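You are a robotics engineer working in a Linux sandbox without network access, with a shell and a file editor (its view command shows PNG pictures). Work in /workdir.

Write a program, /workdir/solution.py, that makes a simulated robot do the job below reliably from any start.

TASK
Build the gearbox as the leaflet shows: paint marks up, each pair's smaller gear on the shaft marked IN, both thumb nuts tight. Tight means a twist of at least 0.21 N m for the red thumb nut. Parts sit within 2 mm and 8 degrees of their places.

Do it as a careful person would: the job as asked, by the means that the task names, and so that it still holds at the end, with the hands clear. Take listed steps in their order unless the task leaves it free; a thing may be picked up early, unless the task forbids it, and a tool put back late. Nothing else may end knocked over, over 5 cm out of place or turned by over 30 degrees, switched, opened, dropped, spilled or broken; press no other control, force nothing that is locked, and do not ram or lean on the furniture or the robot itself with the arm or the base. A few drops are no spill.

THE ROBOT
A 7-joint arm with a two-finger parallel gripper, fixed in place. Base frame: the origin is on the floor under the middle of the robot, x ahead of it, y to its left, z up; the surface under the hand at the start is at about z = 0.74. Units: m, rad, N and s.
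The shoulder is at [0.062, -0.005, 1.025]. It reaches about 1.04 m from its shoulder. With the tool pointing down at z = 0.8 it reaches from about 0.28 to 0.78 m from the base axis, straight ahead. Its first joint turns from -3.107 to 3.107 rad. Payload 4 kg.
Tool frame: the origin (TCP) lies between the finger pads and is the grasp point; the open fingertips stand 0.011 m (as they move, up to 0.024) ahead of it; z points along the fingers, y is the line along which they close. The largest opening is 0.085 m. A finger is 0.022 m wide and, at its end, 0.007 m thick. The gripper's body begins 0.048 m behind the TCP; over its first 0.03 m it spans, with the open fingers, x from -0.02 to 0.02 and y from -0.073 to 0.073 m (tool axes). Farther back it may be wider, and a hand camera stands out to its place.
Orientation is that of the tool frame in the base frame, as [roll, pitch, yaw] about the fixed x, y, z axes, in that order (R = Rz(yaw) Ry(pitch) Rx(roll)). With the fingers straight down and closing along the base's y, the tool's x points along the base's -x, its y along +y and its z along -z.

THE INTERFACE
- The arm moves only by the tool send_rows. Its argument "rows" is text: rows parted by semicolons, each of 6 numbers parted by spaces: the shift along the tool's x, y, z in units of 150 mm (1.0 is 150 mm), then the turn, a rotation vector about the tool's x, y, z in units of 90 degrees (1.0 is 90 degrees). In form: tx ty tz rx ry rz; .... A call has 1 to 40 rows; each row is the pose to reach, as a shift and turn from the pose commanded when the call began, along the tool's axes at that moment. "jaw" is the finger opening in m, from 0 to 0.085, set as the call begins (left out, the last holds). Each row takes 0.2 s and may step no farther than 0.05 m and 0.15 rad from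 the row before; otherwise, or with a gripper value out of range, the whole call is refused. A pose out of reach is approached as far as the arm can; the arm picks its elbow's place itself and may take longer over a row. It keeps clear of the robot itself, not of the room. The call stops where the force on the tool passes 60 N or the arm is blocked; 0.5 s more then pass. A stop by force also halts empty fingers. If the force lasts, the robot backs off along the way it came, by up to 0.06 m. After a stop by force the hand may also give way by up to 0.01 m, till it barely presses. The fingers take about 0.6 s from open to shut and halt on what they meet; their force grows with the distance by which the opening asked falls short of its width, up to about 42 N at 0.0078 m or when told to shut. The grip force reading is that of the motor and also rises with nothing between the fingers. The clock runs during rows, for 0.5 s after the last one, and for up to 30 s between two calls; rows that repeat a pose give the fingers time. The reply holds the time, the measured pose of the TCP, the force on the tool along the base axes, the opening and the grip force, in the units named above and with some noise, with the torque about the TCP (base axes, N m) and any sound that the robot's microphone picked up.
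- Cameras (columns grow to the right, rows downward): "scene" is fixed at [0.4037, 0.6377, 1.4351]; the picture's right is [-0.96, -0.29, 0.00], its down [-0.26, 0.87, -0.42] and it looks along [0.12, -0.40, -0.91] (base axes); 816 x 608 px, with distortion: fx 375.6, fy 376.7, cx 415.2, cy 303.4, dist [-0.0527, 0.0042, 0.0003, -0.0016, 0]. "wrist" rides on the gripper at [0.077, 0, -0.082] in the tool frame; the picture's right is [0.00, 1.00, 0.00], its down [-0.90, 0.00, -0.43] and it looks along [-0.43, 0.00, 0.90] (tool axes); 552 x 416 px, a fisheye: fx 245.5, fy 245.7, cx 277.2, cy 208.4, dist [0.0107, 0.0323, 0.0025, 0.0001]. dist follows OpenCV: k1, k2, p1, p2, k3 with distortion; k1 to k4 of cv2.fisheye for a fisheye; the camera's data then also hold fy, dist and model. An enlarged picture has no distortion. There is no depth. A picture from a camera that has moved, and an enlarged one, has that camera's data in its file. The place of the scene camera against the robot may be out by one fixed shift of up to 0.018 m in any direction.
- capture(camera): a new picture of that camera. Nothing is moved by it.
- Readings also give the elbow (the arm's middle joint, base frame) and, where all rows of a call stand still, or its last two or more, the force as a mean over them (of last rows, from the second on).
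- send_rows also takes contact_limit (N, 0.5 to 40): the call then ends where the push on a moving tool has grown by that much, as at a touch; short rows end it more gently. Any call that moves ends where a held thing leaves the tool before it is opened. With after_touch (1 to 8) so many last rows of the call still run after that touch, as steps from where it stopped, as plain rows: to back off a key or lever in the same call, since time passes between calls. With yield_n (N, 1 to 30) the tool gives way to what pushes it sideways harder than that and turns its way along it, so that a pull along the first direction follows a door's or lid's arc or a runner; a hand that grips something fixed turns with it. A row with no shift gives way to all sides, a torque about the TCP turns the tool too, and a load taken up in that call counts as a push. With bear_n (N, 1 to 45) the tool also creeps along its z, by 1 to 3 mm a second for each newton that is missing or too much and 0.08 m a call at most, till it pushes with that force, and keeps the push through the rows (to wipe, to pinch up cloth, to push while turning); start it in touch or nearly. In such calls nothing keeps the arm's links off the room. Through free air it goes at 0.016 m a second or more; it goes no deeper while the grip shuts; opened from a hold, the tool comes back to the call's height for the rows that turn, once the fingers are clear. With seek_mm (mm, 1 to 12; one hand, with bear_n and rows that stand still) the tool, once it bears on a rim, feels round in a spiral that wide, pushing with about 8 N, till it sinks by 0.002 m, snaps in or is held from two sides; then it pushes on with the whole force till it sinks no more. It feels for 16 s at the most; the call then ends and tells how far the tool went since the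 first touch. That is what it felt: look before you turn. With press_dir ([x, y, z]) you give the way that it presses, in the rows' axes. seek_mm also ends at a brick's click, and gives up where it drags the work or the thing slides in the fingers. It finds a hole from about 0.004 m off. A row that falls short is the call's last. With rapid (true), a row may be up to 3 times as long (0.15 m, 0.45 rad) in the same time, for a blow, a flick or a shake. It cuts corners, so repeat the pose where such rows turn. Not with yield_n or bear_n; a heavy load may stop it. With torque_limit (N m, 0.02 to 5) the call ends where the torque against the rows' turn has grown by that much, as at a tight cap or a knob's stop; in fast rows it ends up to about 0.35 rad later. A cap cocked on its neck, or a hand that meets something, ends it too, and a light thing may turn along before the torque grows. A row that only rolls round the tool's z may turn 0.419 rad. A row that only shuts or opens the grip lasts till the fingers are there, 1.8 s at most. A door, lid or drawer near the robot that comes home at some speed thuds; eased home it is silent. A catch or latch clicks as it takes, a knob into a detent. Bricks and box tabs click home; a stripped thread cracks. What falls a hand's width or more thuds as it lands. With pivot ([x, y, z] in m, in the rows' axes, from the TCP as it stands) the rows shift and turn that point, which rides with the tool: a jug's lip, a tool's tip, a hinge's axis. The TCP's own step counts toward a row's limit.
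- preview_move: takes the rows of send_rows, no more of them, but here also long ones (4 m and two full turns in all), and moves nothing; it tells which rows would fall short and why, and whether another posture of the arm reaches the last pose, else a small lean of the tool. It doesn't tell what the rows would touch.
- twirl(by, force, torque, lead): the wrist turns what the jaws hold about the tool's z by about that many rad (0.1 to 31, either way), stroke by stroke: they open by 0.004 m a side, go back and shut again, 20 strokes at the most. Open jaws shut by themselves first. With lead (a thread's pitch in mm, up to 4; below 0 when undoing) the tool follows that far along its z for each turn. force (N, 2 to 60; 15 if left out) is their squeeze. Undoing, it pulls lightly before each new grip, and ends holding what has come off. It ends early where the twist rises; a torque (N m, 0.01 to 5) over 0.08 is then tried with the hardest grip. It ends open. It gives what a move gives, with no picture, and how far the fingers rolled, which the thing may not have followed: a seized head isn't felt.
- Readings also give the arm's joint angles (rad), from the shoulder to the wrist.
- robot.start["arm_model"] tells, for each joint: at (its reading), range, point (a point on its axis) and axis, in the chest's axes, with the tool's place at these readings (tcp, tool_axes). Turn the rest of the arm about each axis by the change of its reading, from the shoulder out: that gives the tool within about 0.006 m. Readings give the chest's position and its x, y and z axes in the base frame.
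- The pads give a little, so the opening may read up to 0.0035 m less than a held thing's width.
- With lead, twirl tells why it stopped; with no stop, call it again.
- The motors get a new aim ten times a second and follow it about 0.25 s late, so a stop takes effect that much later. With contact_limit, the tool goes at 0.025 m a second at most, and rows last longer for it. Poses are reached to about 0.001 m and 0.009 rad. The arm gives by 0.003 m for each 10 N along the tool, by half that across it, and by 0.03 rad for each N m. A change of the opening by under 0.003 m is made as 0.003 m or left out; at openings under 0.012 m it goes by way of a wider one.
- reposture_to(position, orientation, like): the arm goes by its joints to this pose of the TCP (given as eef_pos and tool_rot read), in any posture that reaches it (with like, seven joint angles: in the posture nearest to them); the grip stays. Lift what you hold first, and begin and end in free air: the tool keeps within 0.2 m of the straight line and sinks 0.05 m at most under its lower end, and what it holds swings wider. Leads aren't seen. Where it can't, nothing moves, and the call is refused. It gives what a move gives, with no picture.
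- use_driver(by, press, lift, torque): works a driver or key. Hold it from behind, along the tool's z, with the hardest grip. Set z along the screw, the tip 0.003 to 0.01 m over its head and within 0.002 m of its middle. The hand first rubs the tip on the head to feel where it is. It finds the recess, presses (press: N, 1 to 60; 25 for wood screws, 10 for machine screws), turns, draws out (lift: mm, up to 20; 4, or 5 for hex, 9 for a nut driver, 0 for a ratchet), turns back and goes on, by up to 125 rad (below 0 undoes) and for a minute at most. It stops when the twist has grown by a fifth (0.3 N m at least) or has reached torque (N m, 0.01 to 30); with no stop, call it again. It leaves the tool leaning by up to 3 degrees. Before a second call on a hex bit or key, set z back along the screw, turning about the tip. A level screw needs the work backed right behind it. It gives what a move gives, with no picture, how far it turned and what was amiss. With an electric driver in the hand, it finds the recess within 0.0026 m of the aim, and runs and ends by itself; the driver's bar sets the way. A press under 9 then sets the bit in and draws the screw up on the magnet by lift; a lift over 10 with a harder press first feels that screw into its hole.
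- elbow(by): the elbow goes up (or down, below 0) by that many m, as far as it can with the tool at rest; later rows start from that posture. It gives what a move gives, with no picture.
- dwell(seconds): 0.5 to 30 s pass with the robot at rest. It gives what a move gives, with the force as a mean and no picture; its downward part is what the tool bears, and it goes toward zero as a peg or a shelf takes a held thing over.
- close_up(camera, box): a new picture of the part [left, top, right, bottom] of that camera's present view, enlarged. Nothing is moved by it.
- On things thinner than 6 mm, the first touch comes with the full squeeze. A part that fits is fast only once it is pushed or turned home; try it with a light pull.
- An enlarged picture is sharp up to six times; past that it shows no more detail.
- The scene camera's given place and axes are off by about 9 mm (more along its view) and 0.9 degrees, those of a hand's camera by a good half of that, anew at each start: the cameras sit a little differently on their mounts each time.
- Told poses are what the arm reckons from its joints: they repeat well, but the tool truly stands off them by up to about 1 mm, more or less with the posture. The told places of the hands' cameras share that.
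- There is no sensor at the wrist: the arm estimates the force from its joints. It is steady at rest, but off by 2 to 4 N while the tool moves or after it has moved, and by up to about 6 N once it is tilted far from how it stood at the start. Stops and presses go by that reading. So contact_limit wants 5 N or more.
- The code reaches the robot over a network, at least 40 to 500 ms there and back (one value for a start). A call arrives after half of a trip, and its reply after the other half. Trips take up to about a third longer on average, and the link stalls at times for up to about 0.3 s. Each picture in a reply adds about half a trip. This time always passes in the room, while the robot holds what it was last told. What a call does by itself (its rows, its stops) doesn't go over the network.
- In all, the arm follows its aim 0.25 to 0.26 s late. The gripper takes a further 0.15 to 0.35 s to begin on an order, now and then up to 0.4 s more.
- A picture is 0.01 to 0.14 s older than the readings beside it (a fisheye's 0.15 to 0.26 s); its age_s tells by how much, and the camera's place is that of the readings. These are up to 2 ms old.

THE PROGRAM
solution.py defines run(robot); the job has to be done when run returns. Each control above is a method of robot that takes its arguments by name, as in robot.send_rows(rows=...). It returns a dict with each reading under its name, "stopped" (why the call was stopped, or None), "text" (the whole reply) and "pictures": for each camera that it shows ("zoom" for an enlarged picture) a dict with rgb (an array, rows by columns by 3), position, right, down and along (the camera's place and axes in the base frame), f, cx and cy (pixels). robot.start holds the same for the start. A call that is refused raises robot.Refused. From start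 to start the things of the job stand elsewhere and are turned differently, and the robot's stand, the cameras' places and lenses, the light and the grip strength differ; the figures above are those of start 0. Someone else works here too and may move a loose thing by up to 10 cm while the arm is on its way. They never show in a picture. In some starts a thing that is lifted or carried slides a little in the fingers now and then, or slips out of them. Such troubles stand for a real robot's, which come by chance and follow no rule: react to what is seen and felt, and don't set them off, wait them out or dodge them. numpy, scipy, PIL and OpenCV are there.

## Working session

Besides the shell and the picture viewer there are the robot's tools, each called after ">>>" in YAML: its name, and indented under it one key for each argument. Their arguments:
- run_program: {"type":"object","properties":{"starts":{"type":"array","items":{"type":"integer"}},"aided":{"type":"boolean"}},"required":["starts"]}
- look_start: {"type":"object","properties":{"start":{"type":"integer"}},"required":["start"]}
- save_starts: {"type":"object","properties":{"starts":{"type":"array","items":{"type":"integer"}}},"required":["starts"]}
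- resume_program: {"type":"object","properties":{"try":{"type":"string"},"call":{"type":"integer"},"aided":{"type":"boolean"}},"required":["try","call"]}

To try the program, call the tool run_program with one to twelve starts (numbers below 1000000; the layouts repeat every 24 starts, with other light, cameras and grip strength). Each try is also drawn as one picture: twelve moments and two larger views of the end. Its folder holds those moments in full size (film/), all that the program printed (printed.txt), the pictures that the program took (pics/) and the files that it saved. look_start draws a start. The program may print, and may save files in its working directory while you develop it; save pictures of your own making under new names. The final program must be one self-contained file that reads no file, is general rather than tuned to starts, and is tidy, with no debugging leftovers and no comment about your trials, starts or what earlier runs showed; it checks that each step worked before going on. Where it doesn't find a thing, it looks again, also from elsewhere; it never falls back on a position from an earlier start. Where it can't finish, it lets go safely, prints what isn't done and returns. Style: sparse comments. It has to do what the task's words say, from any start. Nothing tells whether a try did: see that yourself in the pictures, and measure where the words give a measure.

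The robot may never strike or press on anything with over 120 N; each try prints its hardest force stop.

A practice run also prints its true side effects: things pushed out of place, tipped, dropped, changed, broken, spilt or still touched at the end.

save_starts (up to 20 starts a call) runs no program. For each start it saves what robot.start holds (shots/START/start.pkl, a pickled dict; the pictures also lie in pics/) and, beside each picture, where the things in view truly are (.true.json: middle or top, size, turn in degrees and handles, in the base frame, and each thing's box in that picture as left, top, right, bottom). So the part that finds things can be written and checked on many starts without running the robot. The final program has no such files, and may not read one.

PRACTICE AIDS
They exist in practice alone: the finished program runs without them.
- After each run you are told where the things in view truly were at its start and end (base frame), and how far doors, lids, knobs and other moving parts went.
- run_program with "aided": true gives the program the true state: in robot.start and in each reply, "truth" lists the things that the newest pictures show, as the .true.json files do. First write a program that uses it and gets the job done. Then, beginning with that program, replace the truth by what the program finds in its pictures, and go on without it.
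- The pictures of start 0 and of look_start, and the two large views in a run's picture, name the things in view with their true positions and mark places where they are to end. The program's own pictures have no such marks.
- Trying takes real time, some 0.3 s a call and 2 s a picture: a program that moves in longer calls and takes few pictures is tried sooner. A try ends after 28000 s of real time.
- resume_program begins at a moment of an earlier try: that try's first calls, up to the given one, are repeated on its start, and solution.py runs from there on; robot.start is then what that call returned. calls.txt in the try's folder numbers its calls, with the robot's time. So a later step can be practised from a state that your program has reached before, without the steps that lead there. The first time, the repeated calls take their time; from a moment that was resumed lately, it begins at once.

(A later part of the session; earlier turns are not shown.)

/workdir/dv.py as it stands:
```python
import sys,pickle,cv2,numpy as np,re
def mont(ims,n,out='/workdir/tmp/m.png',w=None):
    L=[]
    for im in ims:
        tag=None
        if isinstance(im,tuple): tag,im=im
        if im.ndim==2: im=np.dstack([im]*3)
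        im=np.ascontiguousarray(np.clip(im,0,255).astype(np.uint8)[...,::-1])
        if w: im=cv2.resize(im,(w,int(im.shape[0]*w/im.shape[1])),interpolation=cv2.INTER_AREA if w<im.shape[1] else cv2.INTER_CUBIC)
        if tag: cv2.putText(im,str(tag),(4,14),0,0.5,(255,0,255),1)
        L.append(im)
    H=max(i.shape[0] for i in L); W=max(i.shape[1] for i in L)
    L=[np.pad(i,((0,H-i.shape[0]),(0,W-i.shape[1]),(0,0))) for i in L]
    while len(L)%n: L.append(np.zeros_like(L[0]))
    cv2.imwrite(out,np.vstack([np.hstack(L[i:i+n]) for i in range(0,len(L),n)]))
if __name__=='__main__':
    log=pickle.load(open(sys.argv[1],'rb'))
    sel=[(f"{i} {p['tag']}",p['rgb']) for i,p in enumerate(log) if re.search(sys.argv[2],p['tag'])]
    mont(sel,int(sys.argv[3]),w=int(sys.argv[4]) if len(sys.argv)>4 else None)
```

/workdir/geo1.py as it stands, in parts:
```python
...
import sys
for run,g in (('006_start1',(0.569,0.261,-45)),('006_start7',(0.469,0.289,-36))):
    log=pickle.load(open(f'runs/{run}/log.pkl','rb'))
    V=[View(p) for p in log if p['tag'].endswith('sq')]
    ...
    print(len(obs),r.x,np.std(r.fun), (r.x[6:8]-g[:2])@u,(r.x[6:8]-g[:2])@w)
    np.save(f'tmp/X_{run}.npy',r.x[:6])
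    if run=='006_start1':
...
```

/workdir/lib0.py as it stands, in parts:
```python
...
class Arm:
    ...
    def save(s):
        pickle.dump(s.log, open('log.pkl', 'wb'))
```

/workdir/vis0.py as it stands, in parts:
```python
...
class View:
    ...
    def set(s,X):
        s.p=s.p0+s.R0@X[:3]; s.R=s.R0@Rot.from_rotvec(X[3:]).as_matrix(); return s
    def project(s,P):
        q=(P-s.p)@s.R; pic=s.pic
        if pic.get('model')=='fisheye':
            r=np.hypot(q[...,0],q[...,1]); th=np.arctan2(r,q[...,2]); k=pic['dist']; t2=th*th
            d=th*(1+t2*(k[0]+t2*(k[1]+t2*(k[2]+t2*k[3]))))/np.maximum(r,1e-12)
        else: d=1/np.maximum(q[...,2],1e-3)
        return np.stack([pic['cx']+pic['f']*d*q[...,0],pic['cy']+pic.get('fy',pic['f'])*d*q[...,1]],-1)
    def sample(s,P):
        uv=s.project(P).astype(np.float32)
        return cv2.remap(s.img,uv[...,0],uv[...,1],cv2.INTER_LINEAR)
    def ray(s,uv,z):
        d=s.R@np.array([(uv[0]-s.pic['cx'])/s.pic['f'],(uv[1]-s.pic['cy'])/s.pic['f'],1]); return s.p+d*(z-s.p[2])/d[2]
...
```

View /workdir/tmp/m.png

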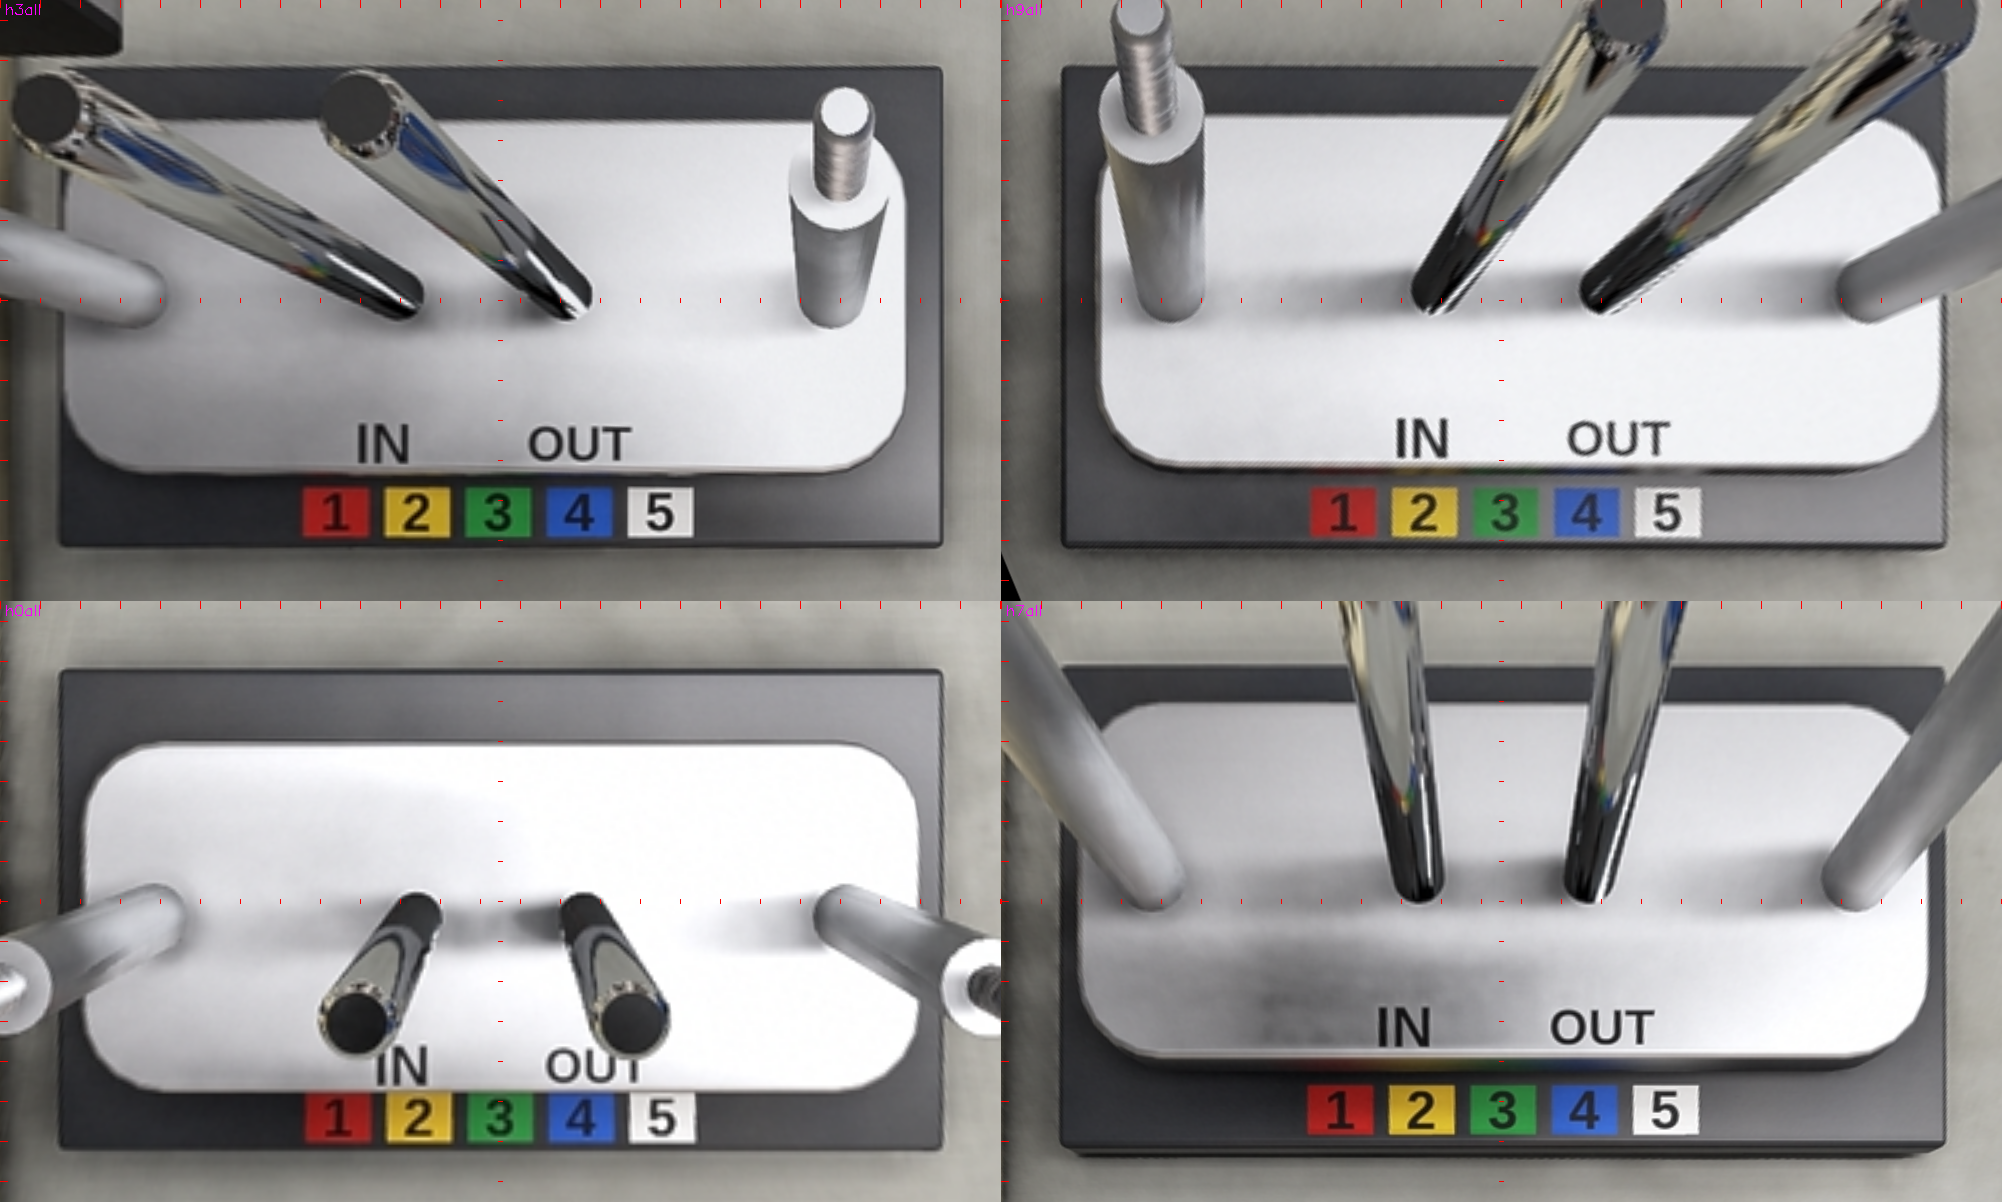

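```bash
cd /workdir; cat >> vis0.py <<'E'
def edges(view,P,N,reach,n=21):
    t=np.linspace(-reach,reach,n)
    S=view.sample(P[:,None]+N[:,None]*t[None,:,None])
    S=np.sqrt(S+10)
    S=cv2.GaussianBlur(S,(5,1),0.8)
    g=np.linalg.norm(S[:,2:]-S[:,:-2],axis=2)
    k=np.clip(g.argmax(1),1,g.shape[1]-2); i=np.arange(len(P))
    a,b,c=g[i,k-1],g[i,k],g[i,k+1]
    off=(k+1+np.clip(0.5*(a-c)/np.minimum(a-2*b+c,-1e-6),-1,1))*(t[1]-t[0])-reach
    uv=view.project(P+N*off[:,None]); H,W=view.img.shape[:2]
    ok=(b>=a)&(b>=c)&(b>0.25)&(uv[:,0]>8)&(uv[:,1]>8)&(uv[:,0]<W-8)&(uv[:,1]<H-8)
    return uv,ok,b
def circ(c,r,n=40,a0=0,a1=2*np.pi):
    a=np.linspace(a0,a1,n,endpoint=False); N=np.c_[np.cos(a),np.sin(a),0*a]
    return np.array(c)+r*N,N,np.c_[-N[:,1],N[:,0],0*a]
def line(a,b,n,N):
    a=np.array(a,float);b=np.array(b,float)
    return np.linspace(a,b,n),np.tile(np.array(N,float),(n,1)),np.tile((b-a)/np.linalg.norm(b-a),(n,1))
def sil(c,r,z0,z1,eye,n=20):
    d=np.array([eye[0]-c[0],eye[1]-c[1]]); a=math.atan2(d[1],d[0]); b=math.acos(min(1,r/np.linalg.norm(d)))
    out=[]
    for s in (-1,1):
        N=np.array([math.cos(a+s*b),math.sin(a+s*b),0]); p=np.array([c[0],c[1],0])+r*N
        out.append(line(p+[0,0,z0],p+[0,0,z1],n,N))
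    return out
def cat(L): return [np.concatenate(x) for x in zip(*L)]
def draw(view,P,col=(255,0,0),im=None):
    im=view.pic['rgb'].copy() if im is None else im
    for u,v in view.project(P):
        if 0<=u<im.shape[1]-1 and 0<=v<im.shape[0]-1: im[int(round(v)),int(round(u))]=col
    return im
E
cat > geo2.py <<'E'
from vis0 import *
import sys
names='sqv sqw sqh pitch bx by ex ey ez su sz sr sR pu pz pR tz tr tR'.split()
g0=np.array([-52.5,8,6,20,110,60,100,42,12,19.8,118,4.7,6,81,96,8,120,3,4])/1000
def model(g,eye,tag):
    G=dict(zip(names,g)); L=[]
    if tag.endswith('sq'):
        for k in range(-2,3):
            x=k*G['pitch']
            for s in (-1,1):
                L.append(line([x+s*G['sqw'],G['sqv']-.004,0],[x+s*G['sqw'],G['sqv']+.004,0],6,[1,0,0]))
                L.append(line([x-.006,G['sqv']+s*G['sqh'],0],[x+.006,G['sqv']+s*G['sqh'],0],6,[0,1,0]))
    if tag.endswith('all'):
        for s in (-1,1):
            L.append(line([s*G['bx'],-.055,0],[s*G['bx'],.055,0],15,[1,0,0])); L.append(line([-.1,s*G['by'],0],[.1,s*G['by'],0],25,[0,1,0]))
            L.append(line([s*G['ex'],-.02,G['ez']],[s*G['ex'],.02,G['ez']],10,[1,0,0])); L.append(line([-.075,s*G['ey'],G['ez']],[.075,s*G['ey'],G['ez']],25,[0,1,0]))
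    if tag.endswith('top'):
        for s in (-1,1):
            L.append(circ([s*G['su'],0,G['sz']],G['sr']))
            L+=sil([s*G['su'],0],G['sR'],.05,.11,eye,12)
    for s,t in ((-1,'p1'),(1,'p2')):
        if tag.endswith(t):
            L.append(circ([s*G['pu'],0,G['tz']],G['tr'],24)); L.append(circ([s*G['pu'],0,G['pz']],G['pR']))
            L+=sil([s*G['pu'],0],G['pR'],.06,.094,eye,10); L+=sil([s*G['pu'],0],G['tR'],.1,.116,eye,8)
    return cat(L)
def frame(x): return Rot.from_rotvec(x[3:6]).as_matrix(),x[:3]
if __name__=='__main__':
  for run,c in (('006_start1',(0.5317,0.2232,-0.7848)),('006_start7',(0.4402,0.2484,-0.6237))):
    log=pickle.load(open(f'runs/{run}/log.pkl','rb')); X=np.load(f'tmp/X_{run}.npy')
    V=[View(p,X) for p in log]; K=[int(''.join(ch for ch in p['tag'][1:3] if ch.isdigit())) for p in log]
    x=np.r_[c[0]-.0525*math.sin(c[2]),c[1]+.0525*math.cos(c[2]),0.752,0,0,c[2],X,g0,np.zeros(36)]
    ng=len(g0)
    def setv(x,v,k): v.set(x[6:12]); v.p=v.p+x[12+ng+3*k:15+ng+3*k]
    for reach in (0.002,0.0015,0.001,0.0007,0.0005):
        obs=[]; R,t=frame(x)
        for v,k in zip(V,K):
            setv(x,v,k); P,N,T=model(x[12:12+ng],(v.p-t)@R,v.pic['tag']); P=P@R.T+t
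            uv,ok,b=edges(v,P,N@R.T,reach*(2 if v.pic['tag'].endswith('all') else 1))
            d=v.project(P+T@R.T*1e-4)-v.project(P); n=np.c_[-d[:,1],d[:,0]]; n/=np.linalg.norm(n,axis=1)[:,None]
            obs.append((uv,ok,n))
        def res(x):
            R,t=frame(x); out=[]
            for v,k,(uv,ok,n) in zip(V,K,obs):
                setv(x,v,k); P=model(x[12:12+ng],(v.p-t)@R,v.pic['tag'])[0]@R.T+t
                out.append(((v.project(P)-uv)*n).sum(1)[ok])
            return np.r_[np.concatenate(out),x[12+ng:]*5000,(x[2]-.752)*300]
        r=least_squares(res,x,loss='cauchy',f_scale=1.0,x_scale=0.001,max_nfev=8); x=r.x
    print(run,x[:6],'X',x[6:12],np.median(np.abs(r.fun))); print({n:round(float(a)*1000,2) for n,a in zip(names,x[12:])}); print(np.round(x[12+ng:].reshape(-1,3).T*1000,2))
    np.save(f'tmp/X2_{run}.npy',x)
    R,t=frame(x); ims=[]
    for v,k in zip(V,K):
        if k in (3,7):
            setv(x,v,k); ims.append((v.pic['tag'],draw(v,model(x[12:12+ng],(v.p-t)@R,v.pic['tag'])[0]@R.T+t)))
    if run.endswith('1'): mont([ims[i] for i in (0,1,3,5,7,9)],3)
E
time python3 geo2.py
```

```text
006_start1 [ 0.5677  0.2593  0.7524 -0.0033  0.0012 -0.7842] X [ 0.0025  0.0025 -0.0069 -0.0044 -0.0034 -0.0052] 0.3036706968032342
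{'sqv': -50.91, 'sqw': 8.05, 'sqh': 6.05, 'pitch': 19.99, 'bx': 109.21, 'by': 59.32, 'ex': 99.25, 'ey': 41.64, 'ez': 10.6, 'su': 19.79, 'sz': 119.61, 'sr': 4.5, 'sR': 5.96, 'pu': 81.95, 'pz': 93.67, 'pR': 7.98, 'tz': 118.64, 'tr': 3.01, 'tR': 3.96}
[[ 0.11 -0.13  0.09  0.07 -0.1   0.14 -0.21 -0.01 -0.07  0.06  0.08 -0.17]
 [-0.05  0.16 -0.1   0.06  0.17  0.13 -0.07 -0.01 -0.17  0.02 -0.01 -0.07]
 [-0.16  0.13  0.09  0.1   0.14 -0.01 -0.04  0.09 -0.06 -0.2  -0.24 -0.01]]
006_start7 [ 0.47    0.2898  0.7522 -0.0001 -0.0005 -0.6229] X [-0.0002  0.0026 -0.0034 -0.0055 -0.0034  0.0008] 0.3126136318422854
{'sqv': -51.01, 'sqw': 8.08, 'sqh': 6.07, 'pitch': 20.03, 'bx': 109.4, 'by': 59.44, 'ex': 99.53, 'ey': 41.56, 'ez': 10.53, 'su': 19.82, 'sz': 119.96, 'sr': 4.5, 'sR': 5.97, 'pu': 82.08, 'pz': 93.95, 'pR': 8.0, 'tz': 118.97, 'tr': 3.02, 'tR': 3.97}
[[-0.01  0.18 -0.04 -0.14 -0.02 -0.08  0.17  0.01  0.02 -0.03 -0.03  0.06]
 [-0.01  0.09  0.02 -0.03  0.07 -0.02 -0.03 -0.03 -0.03 -0.03  0.02 -0.  ]
 [ 0.01 -0.06 -0.07  0.16  0.01  0.04 -0.07  0.07 -0.06  0.1  -0.11  0.04]]
real	1m49.302s
user	1m51.570s
sys	0m1.029s
```

View /workdir/tmp/m.png

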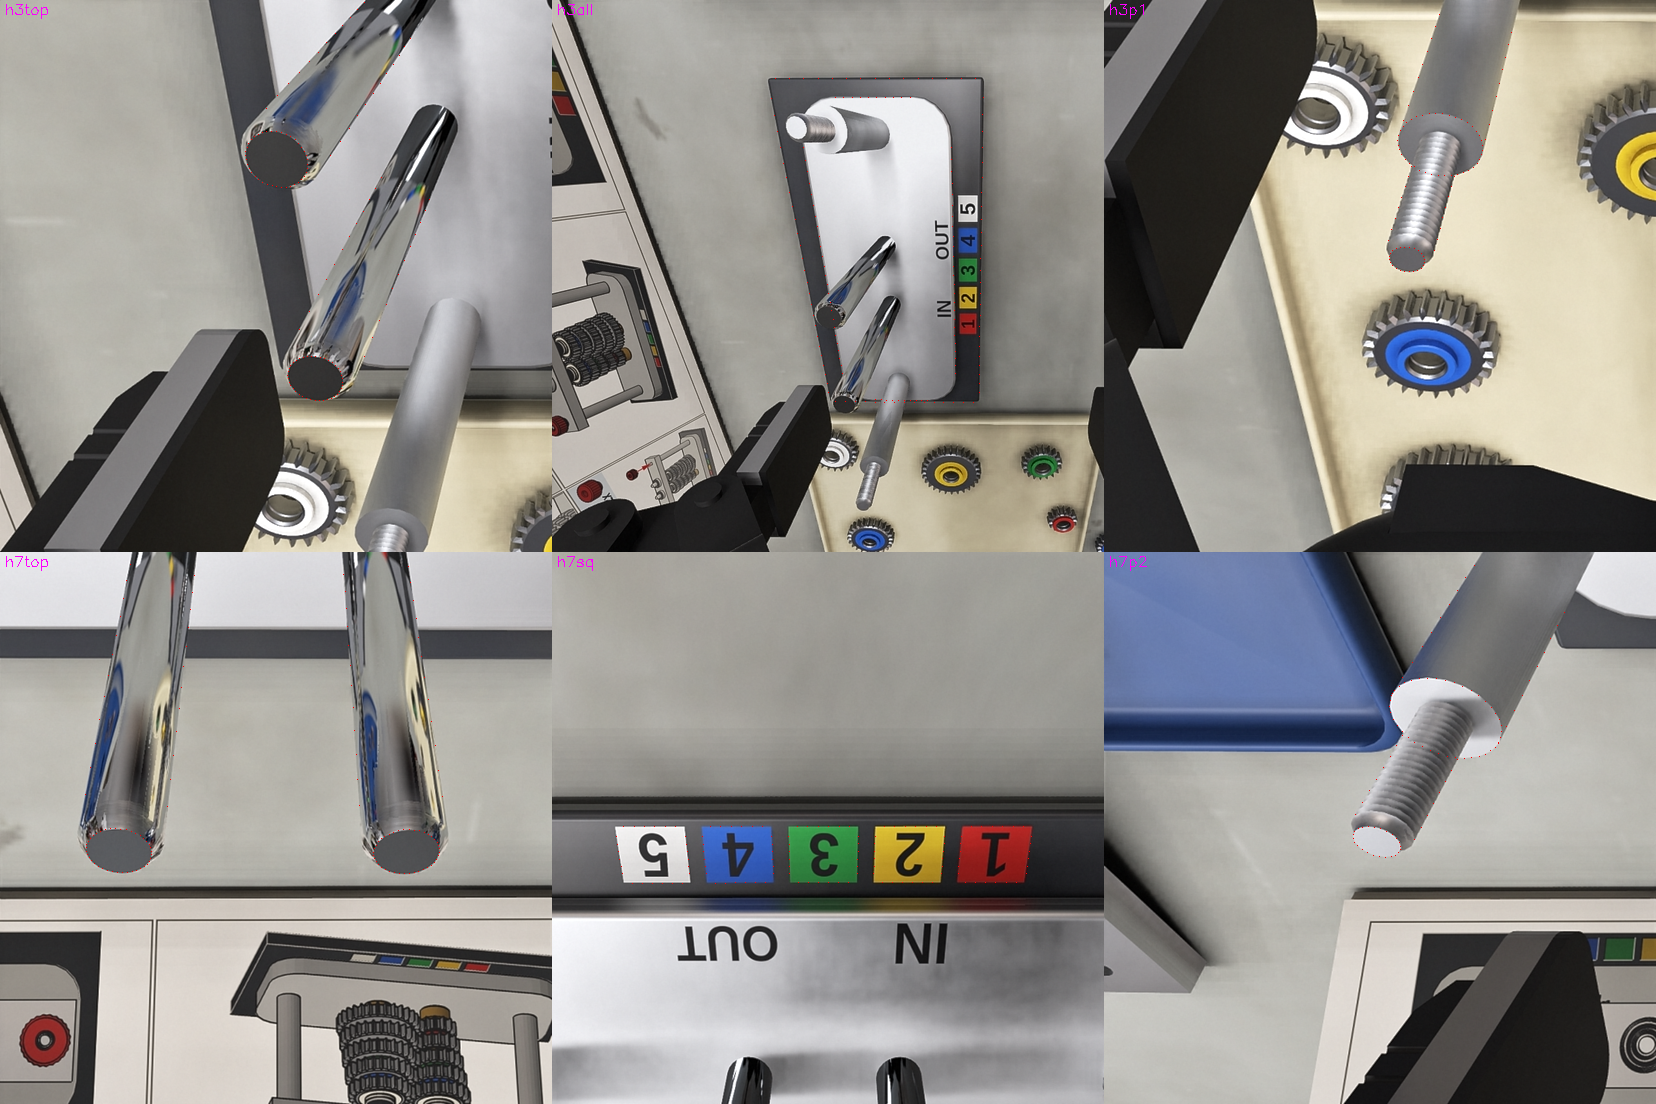

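```bash
cd /workdir; cat > geo3.py <<'E'
from vis0 import *
import json
X=np.load('tmp/X2_006_start1.npy')[6:12]
def load(f):
    p=json.load(open(f+'.json')); p['rgb']=cv2.imread(f+'.png')[...,::-1].copy(); return p
log=pickle.load(open('runs/005_start1/log.pkl','rb'))
P='runs/004_start1/pics/'
items=[('sred',load(P+'013_zoom'),(262,260),.756),('lred',load(P+'020_zoom'),(252,258),.756),('white',load(P+'026_zoom'),(256,265),.752),('syel',load(P+'032_zoom'),(252,257),.756),('bush',load(P+'038_zoom'),(274,247),.753),('spacer',load(P+'044_zoom'),(306,250),.756),('bearing',log[35],(270,265),.756),('nut',log[39],(318,160),.756)]
ims=[]
for n,p,uv,z in items:
    v=View(p,X); c=v.ray(uv,z)
    r=np.arange(0,0.03,0.00005); a=np.linspace(0,2*np.pi,240,endpoint=False)
    def pol(c): return v.sample(c+np.stack([r[None]*np.cos(a)[:,None],r[None]*np.sin(a)[:,None],0*a[:,None]*r[None]],-1))
    def prof(c):
        S=np.sqrt(pol(c)+10); g=np.linalg.norm(S[:,2:]-S[:,:-2],axis=2); return np.minimum(g,1.0).mean(0)
    best=None
    for st in (0.0002,0.00005):
        C=[c+np.array([i,j,0])*st for i in range(-4,5) for j in range(-4,5)]
        c=max(C,key=lambda c:(prof(c)[60:260]**3).sum())
    g=prof(c); pk=[(round(r[i+1]*1000,2),round(float(g[i]),2)) for i in range(3,len(g)-3) if g[i]==g[i-3:i+4].max() and g[i]>0.2]
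    print(n,c,pk)
    im=pol(c); im[:6,::20]=(0,255,255); im[:14,::100]=(0,255,255); ims.append((n,im))
mont(ims,3)
E
python3 geo3.py | sed 's/np.float64//g'
```

```text
sred [0.2907 0.3368 0.756 ] [((3.95), 0.29), ((4.45), 0.33), ((5.85), 0.42), ((6.6), 0.37), ((7.1), 0.82), ((7.45), 1.0), ((7.5), 1.0), ((9.8), 0.68), ((10.1), 0.64), ((11.25), 0.36), ((12.2), 0.22)]
lred [0.3407 0.552  0.756 ] [((3.95), 0.3), ((4.45), 0.36), ((5.85), 0.48), ((6.6), 0.37), ((7.1), 0.91), ((7.45), 1.0), ((9.75), 0.53), ((10.3), 0.41), ((12.7), 0.3), ((15.7), 0.24), ((21.75), 0.23), ((23.9), 0.2), ((24.75), 0.28), ((25.2), 0.2), ((26.15), 0.22)]
white [0.2251 0.6024 0.752 ] [((3.95), 0.3), ((4.45), 0.37), ((5.1), 0.21), ((5.9), 0.5), ((6.55), 0.37), ((7.05), 0.87), ((7.4), 1.0), ((9.7), 0.63), ((10.25), 0.46), ((11.2), 0.27), ((12.75), 0.29), ((14.8), 0.28), ((15.7), 0.33), ((16.3), 0.21), ((16.95), 0.2), ((17.7), 0.31), ((18.5), 0.2), ((19.2), 0.22)]
syel [0.2622 0.4251 0.756 ] [((0.25), 0.46), ((3.95), 0.29), ((4.45), 0.34), ((5.85), 0.46), ((6.6), 0.37), ((7.1), 0.82), ((7.4), 1.0), ((7.45), 1.0), ((9.75), 0.8), ((10.1), 0.58), ((10.3), 0.59), ((11.2), 0.37), ((11.75), 0.27), ((12.4), 0.35), ((13.1), 0.22), ((13.4), 0.21), ((14.0), 0.22)]
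bush [0.632  0.0313 0.753 ] [((6.2), 0.87), ((7.4), 0.22), ((7.6), 0.23), ((8.7), 0.27), ((9.95), 1.0)]
spacer [ 0.6751 -0.0107  0.756 ] [((5.6), 0.36), ((7.05), 1.0), ((8.8), 0.98), ((10.1), 0.26)]
bearing [ 0.7169 -0.0539  0.756 ] [((1.2), 0.22), ((6.1), 0.84), ((6.45), 0.56), ((7.1), 0.76), ((8.15), 0.87), ((11.75), 0.9), ((12.2), 0.56), ((12.85), 0.63), ((13.5), 0.57), ((13.95), 0.89)]
nut [ 0.7599 -0.0976  0.756 ] [((0.4), 0.35), ((1.1), 0.32), ((1.6), 0.35), ((4.3), 0.65), ((5.25), 0.93), ((12.35), 1.0), ((13.05), 0.45), ((13.75), 0.53)]
```

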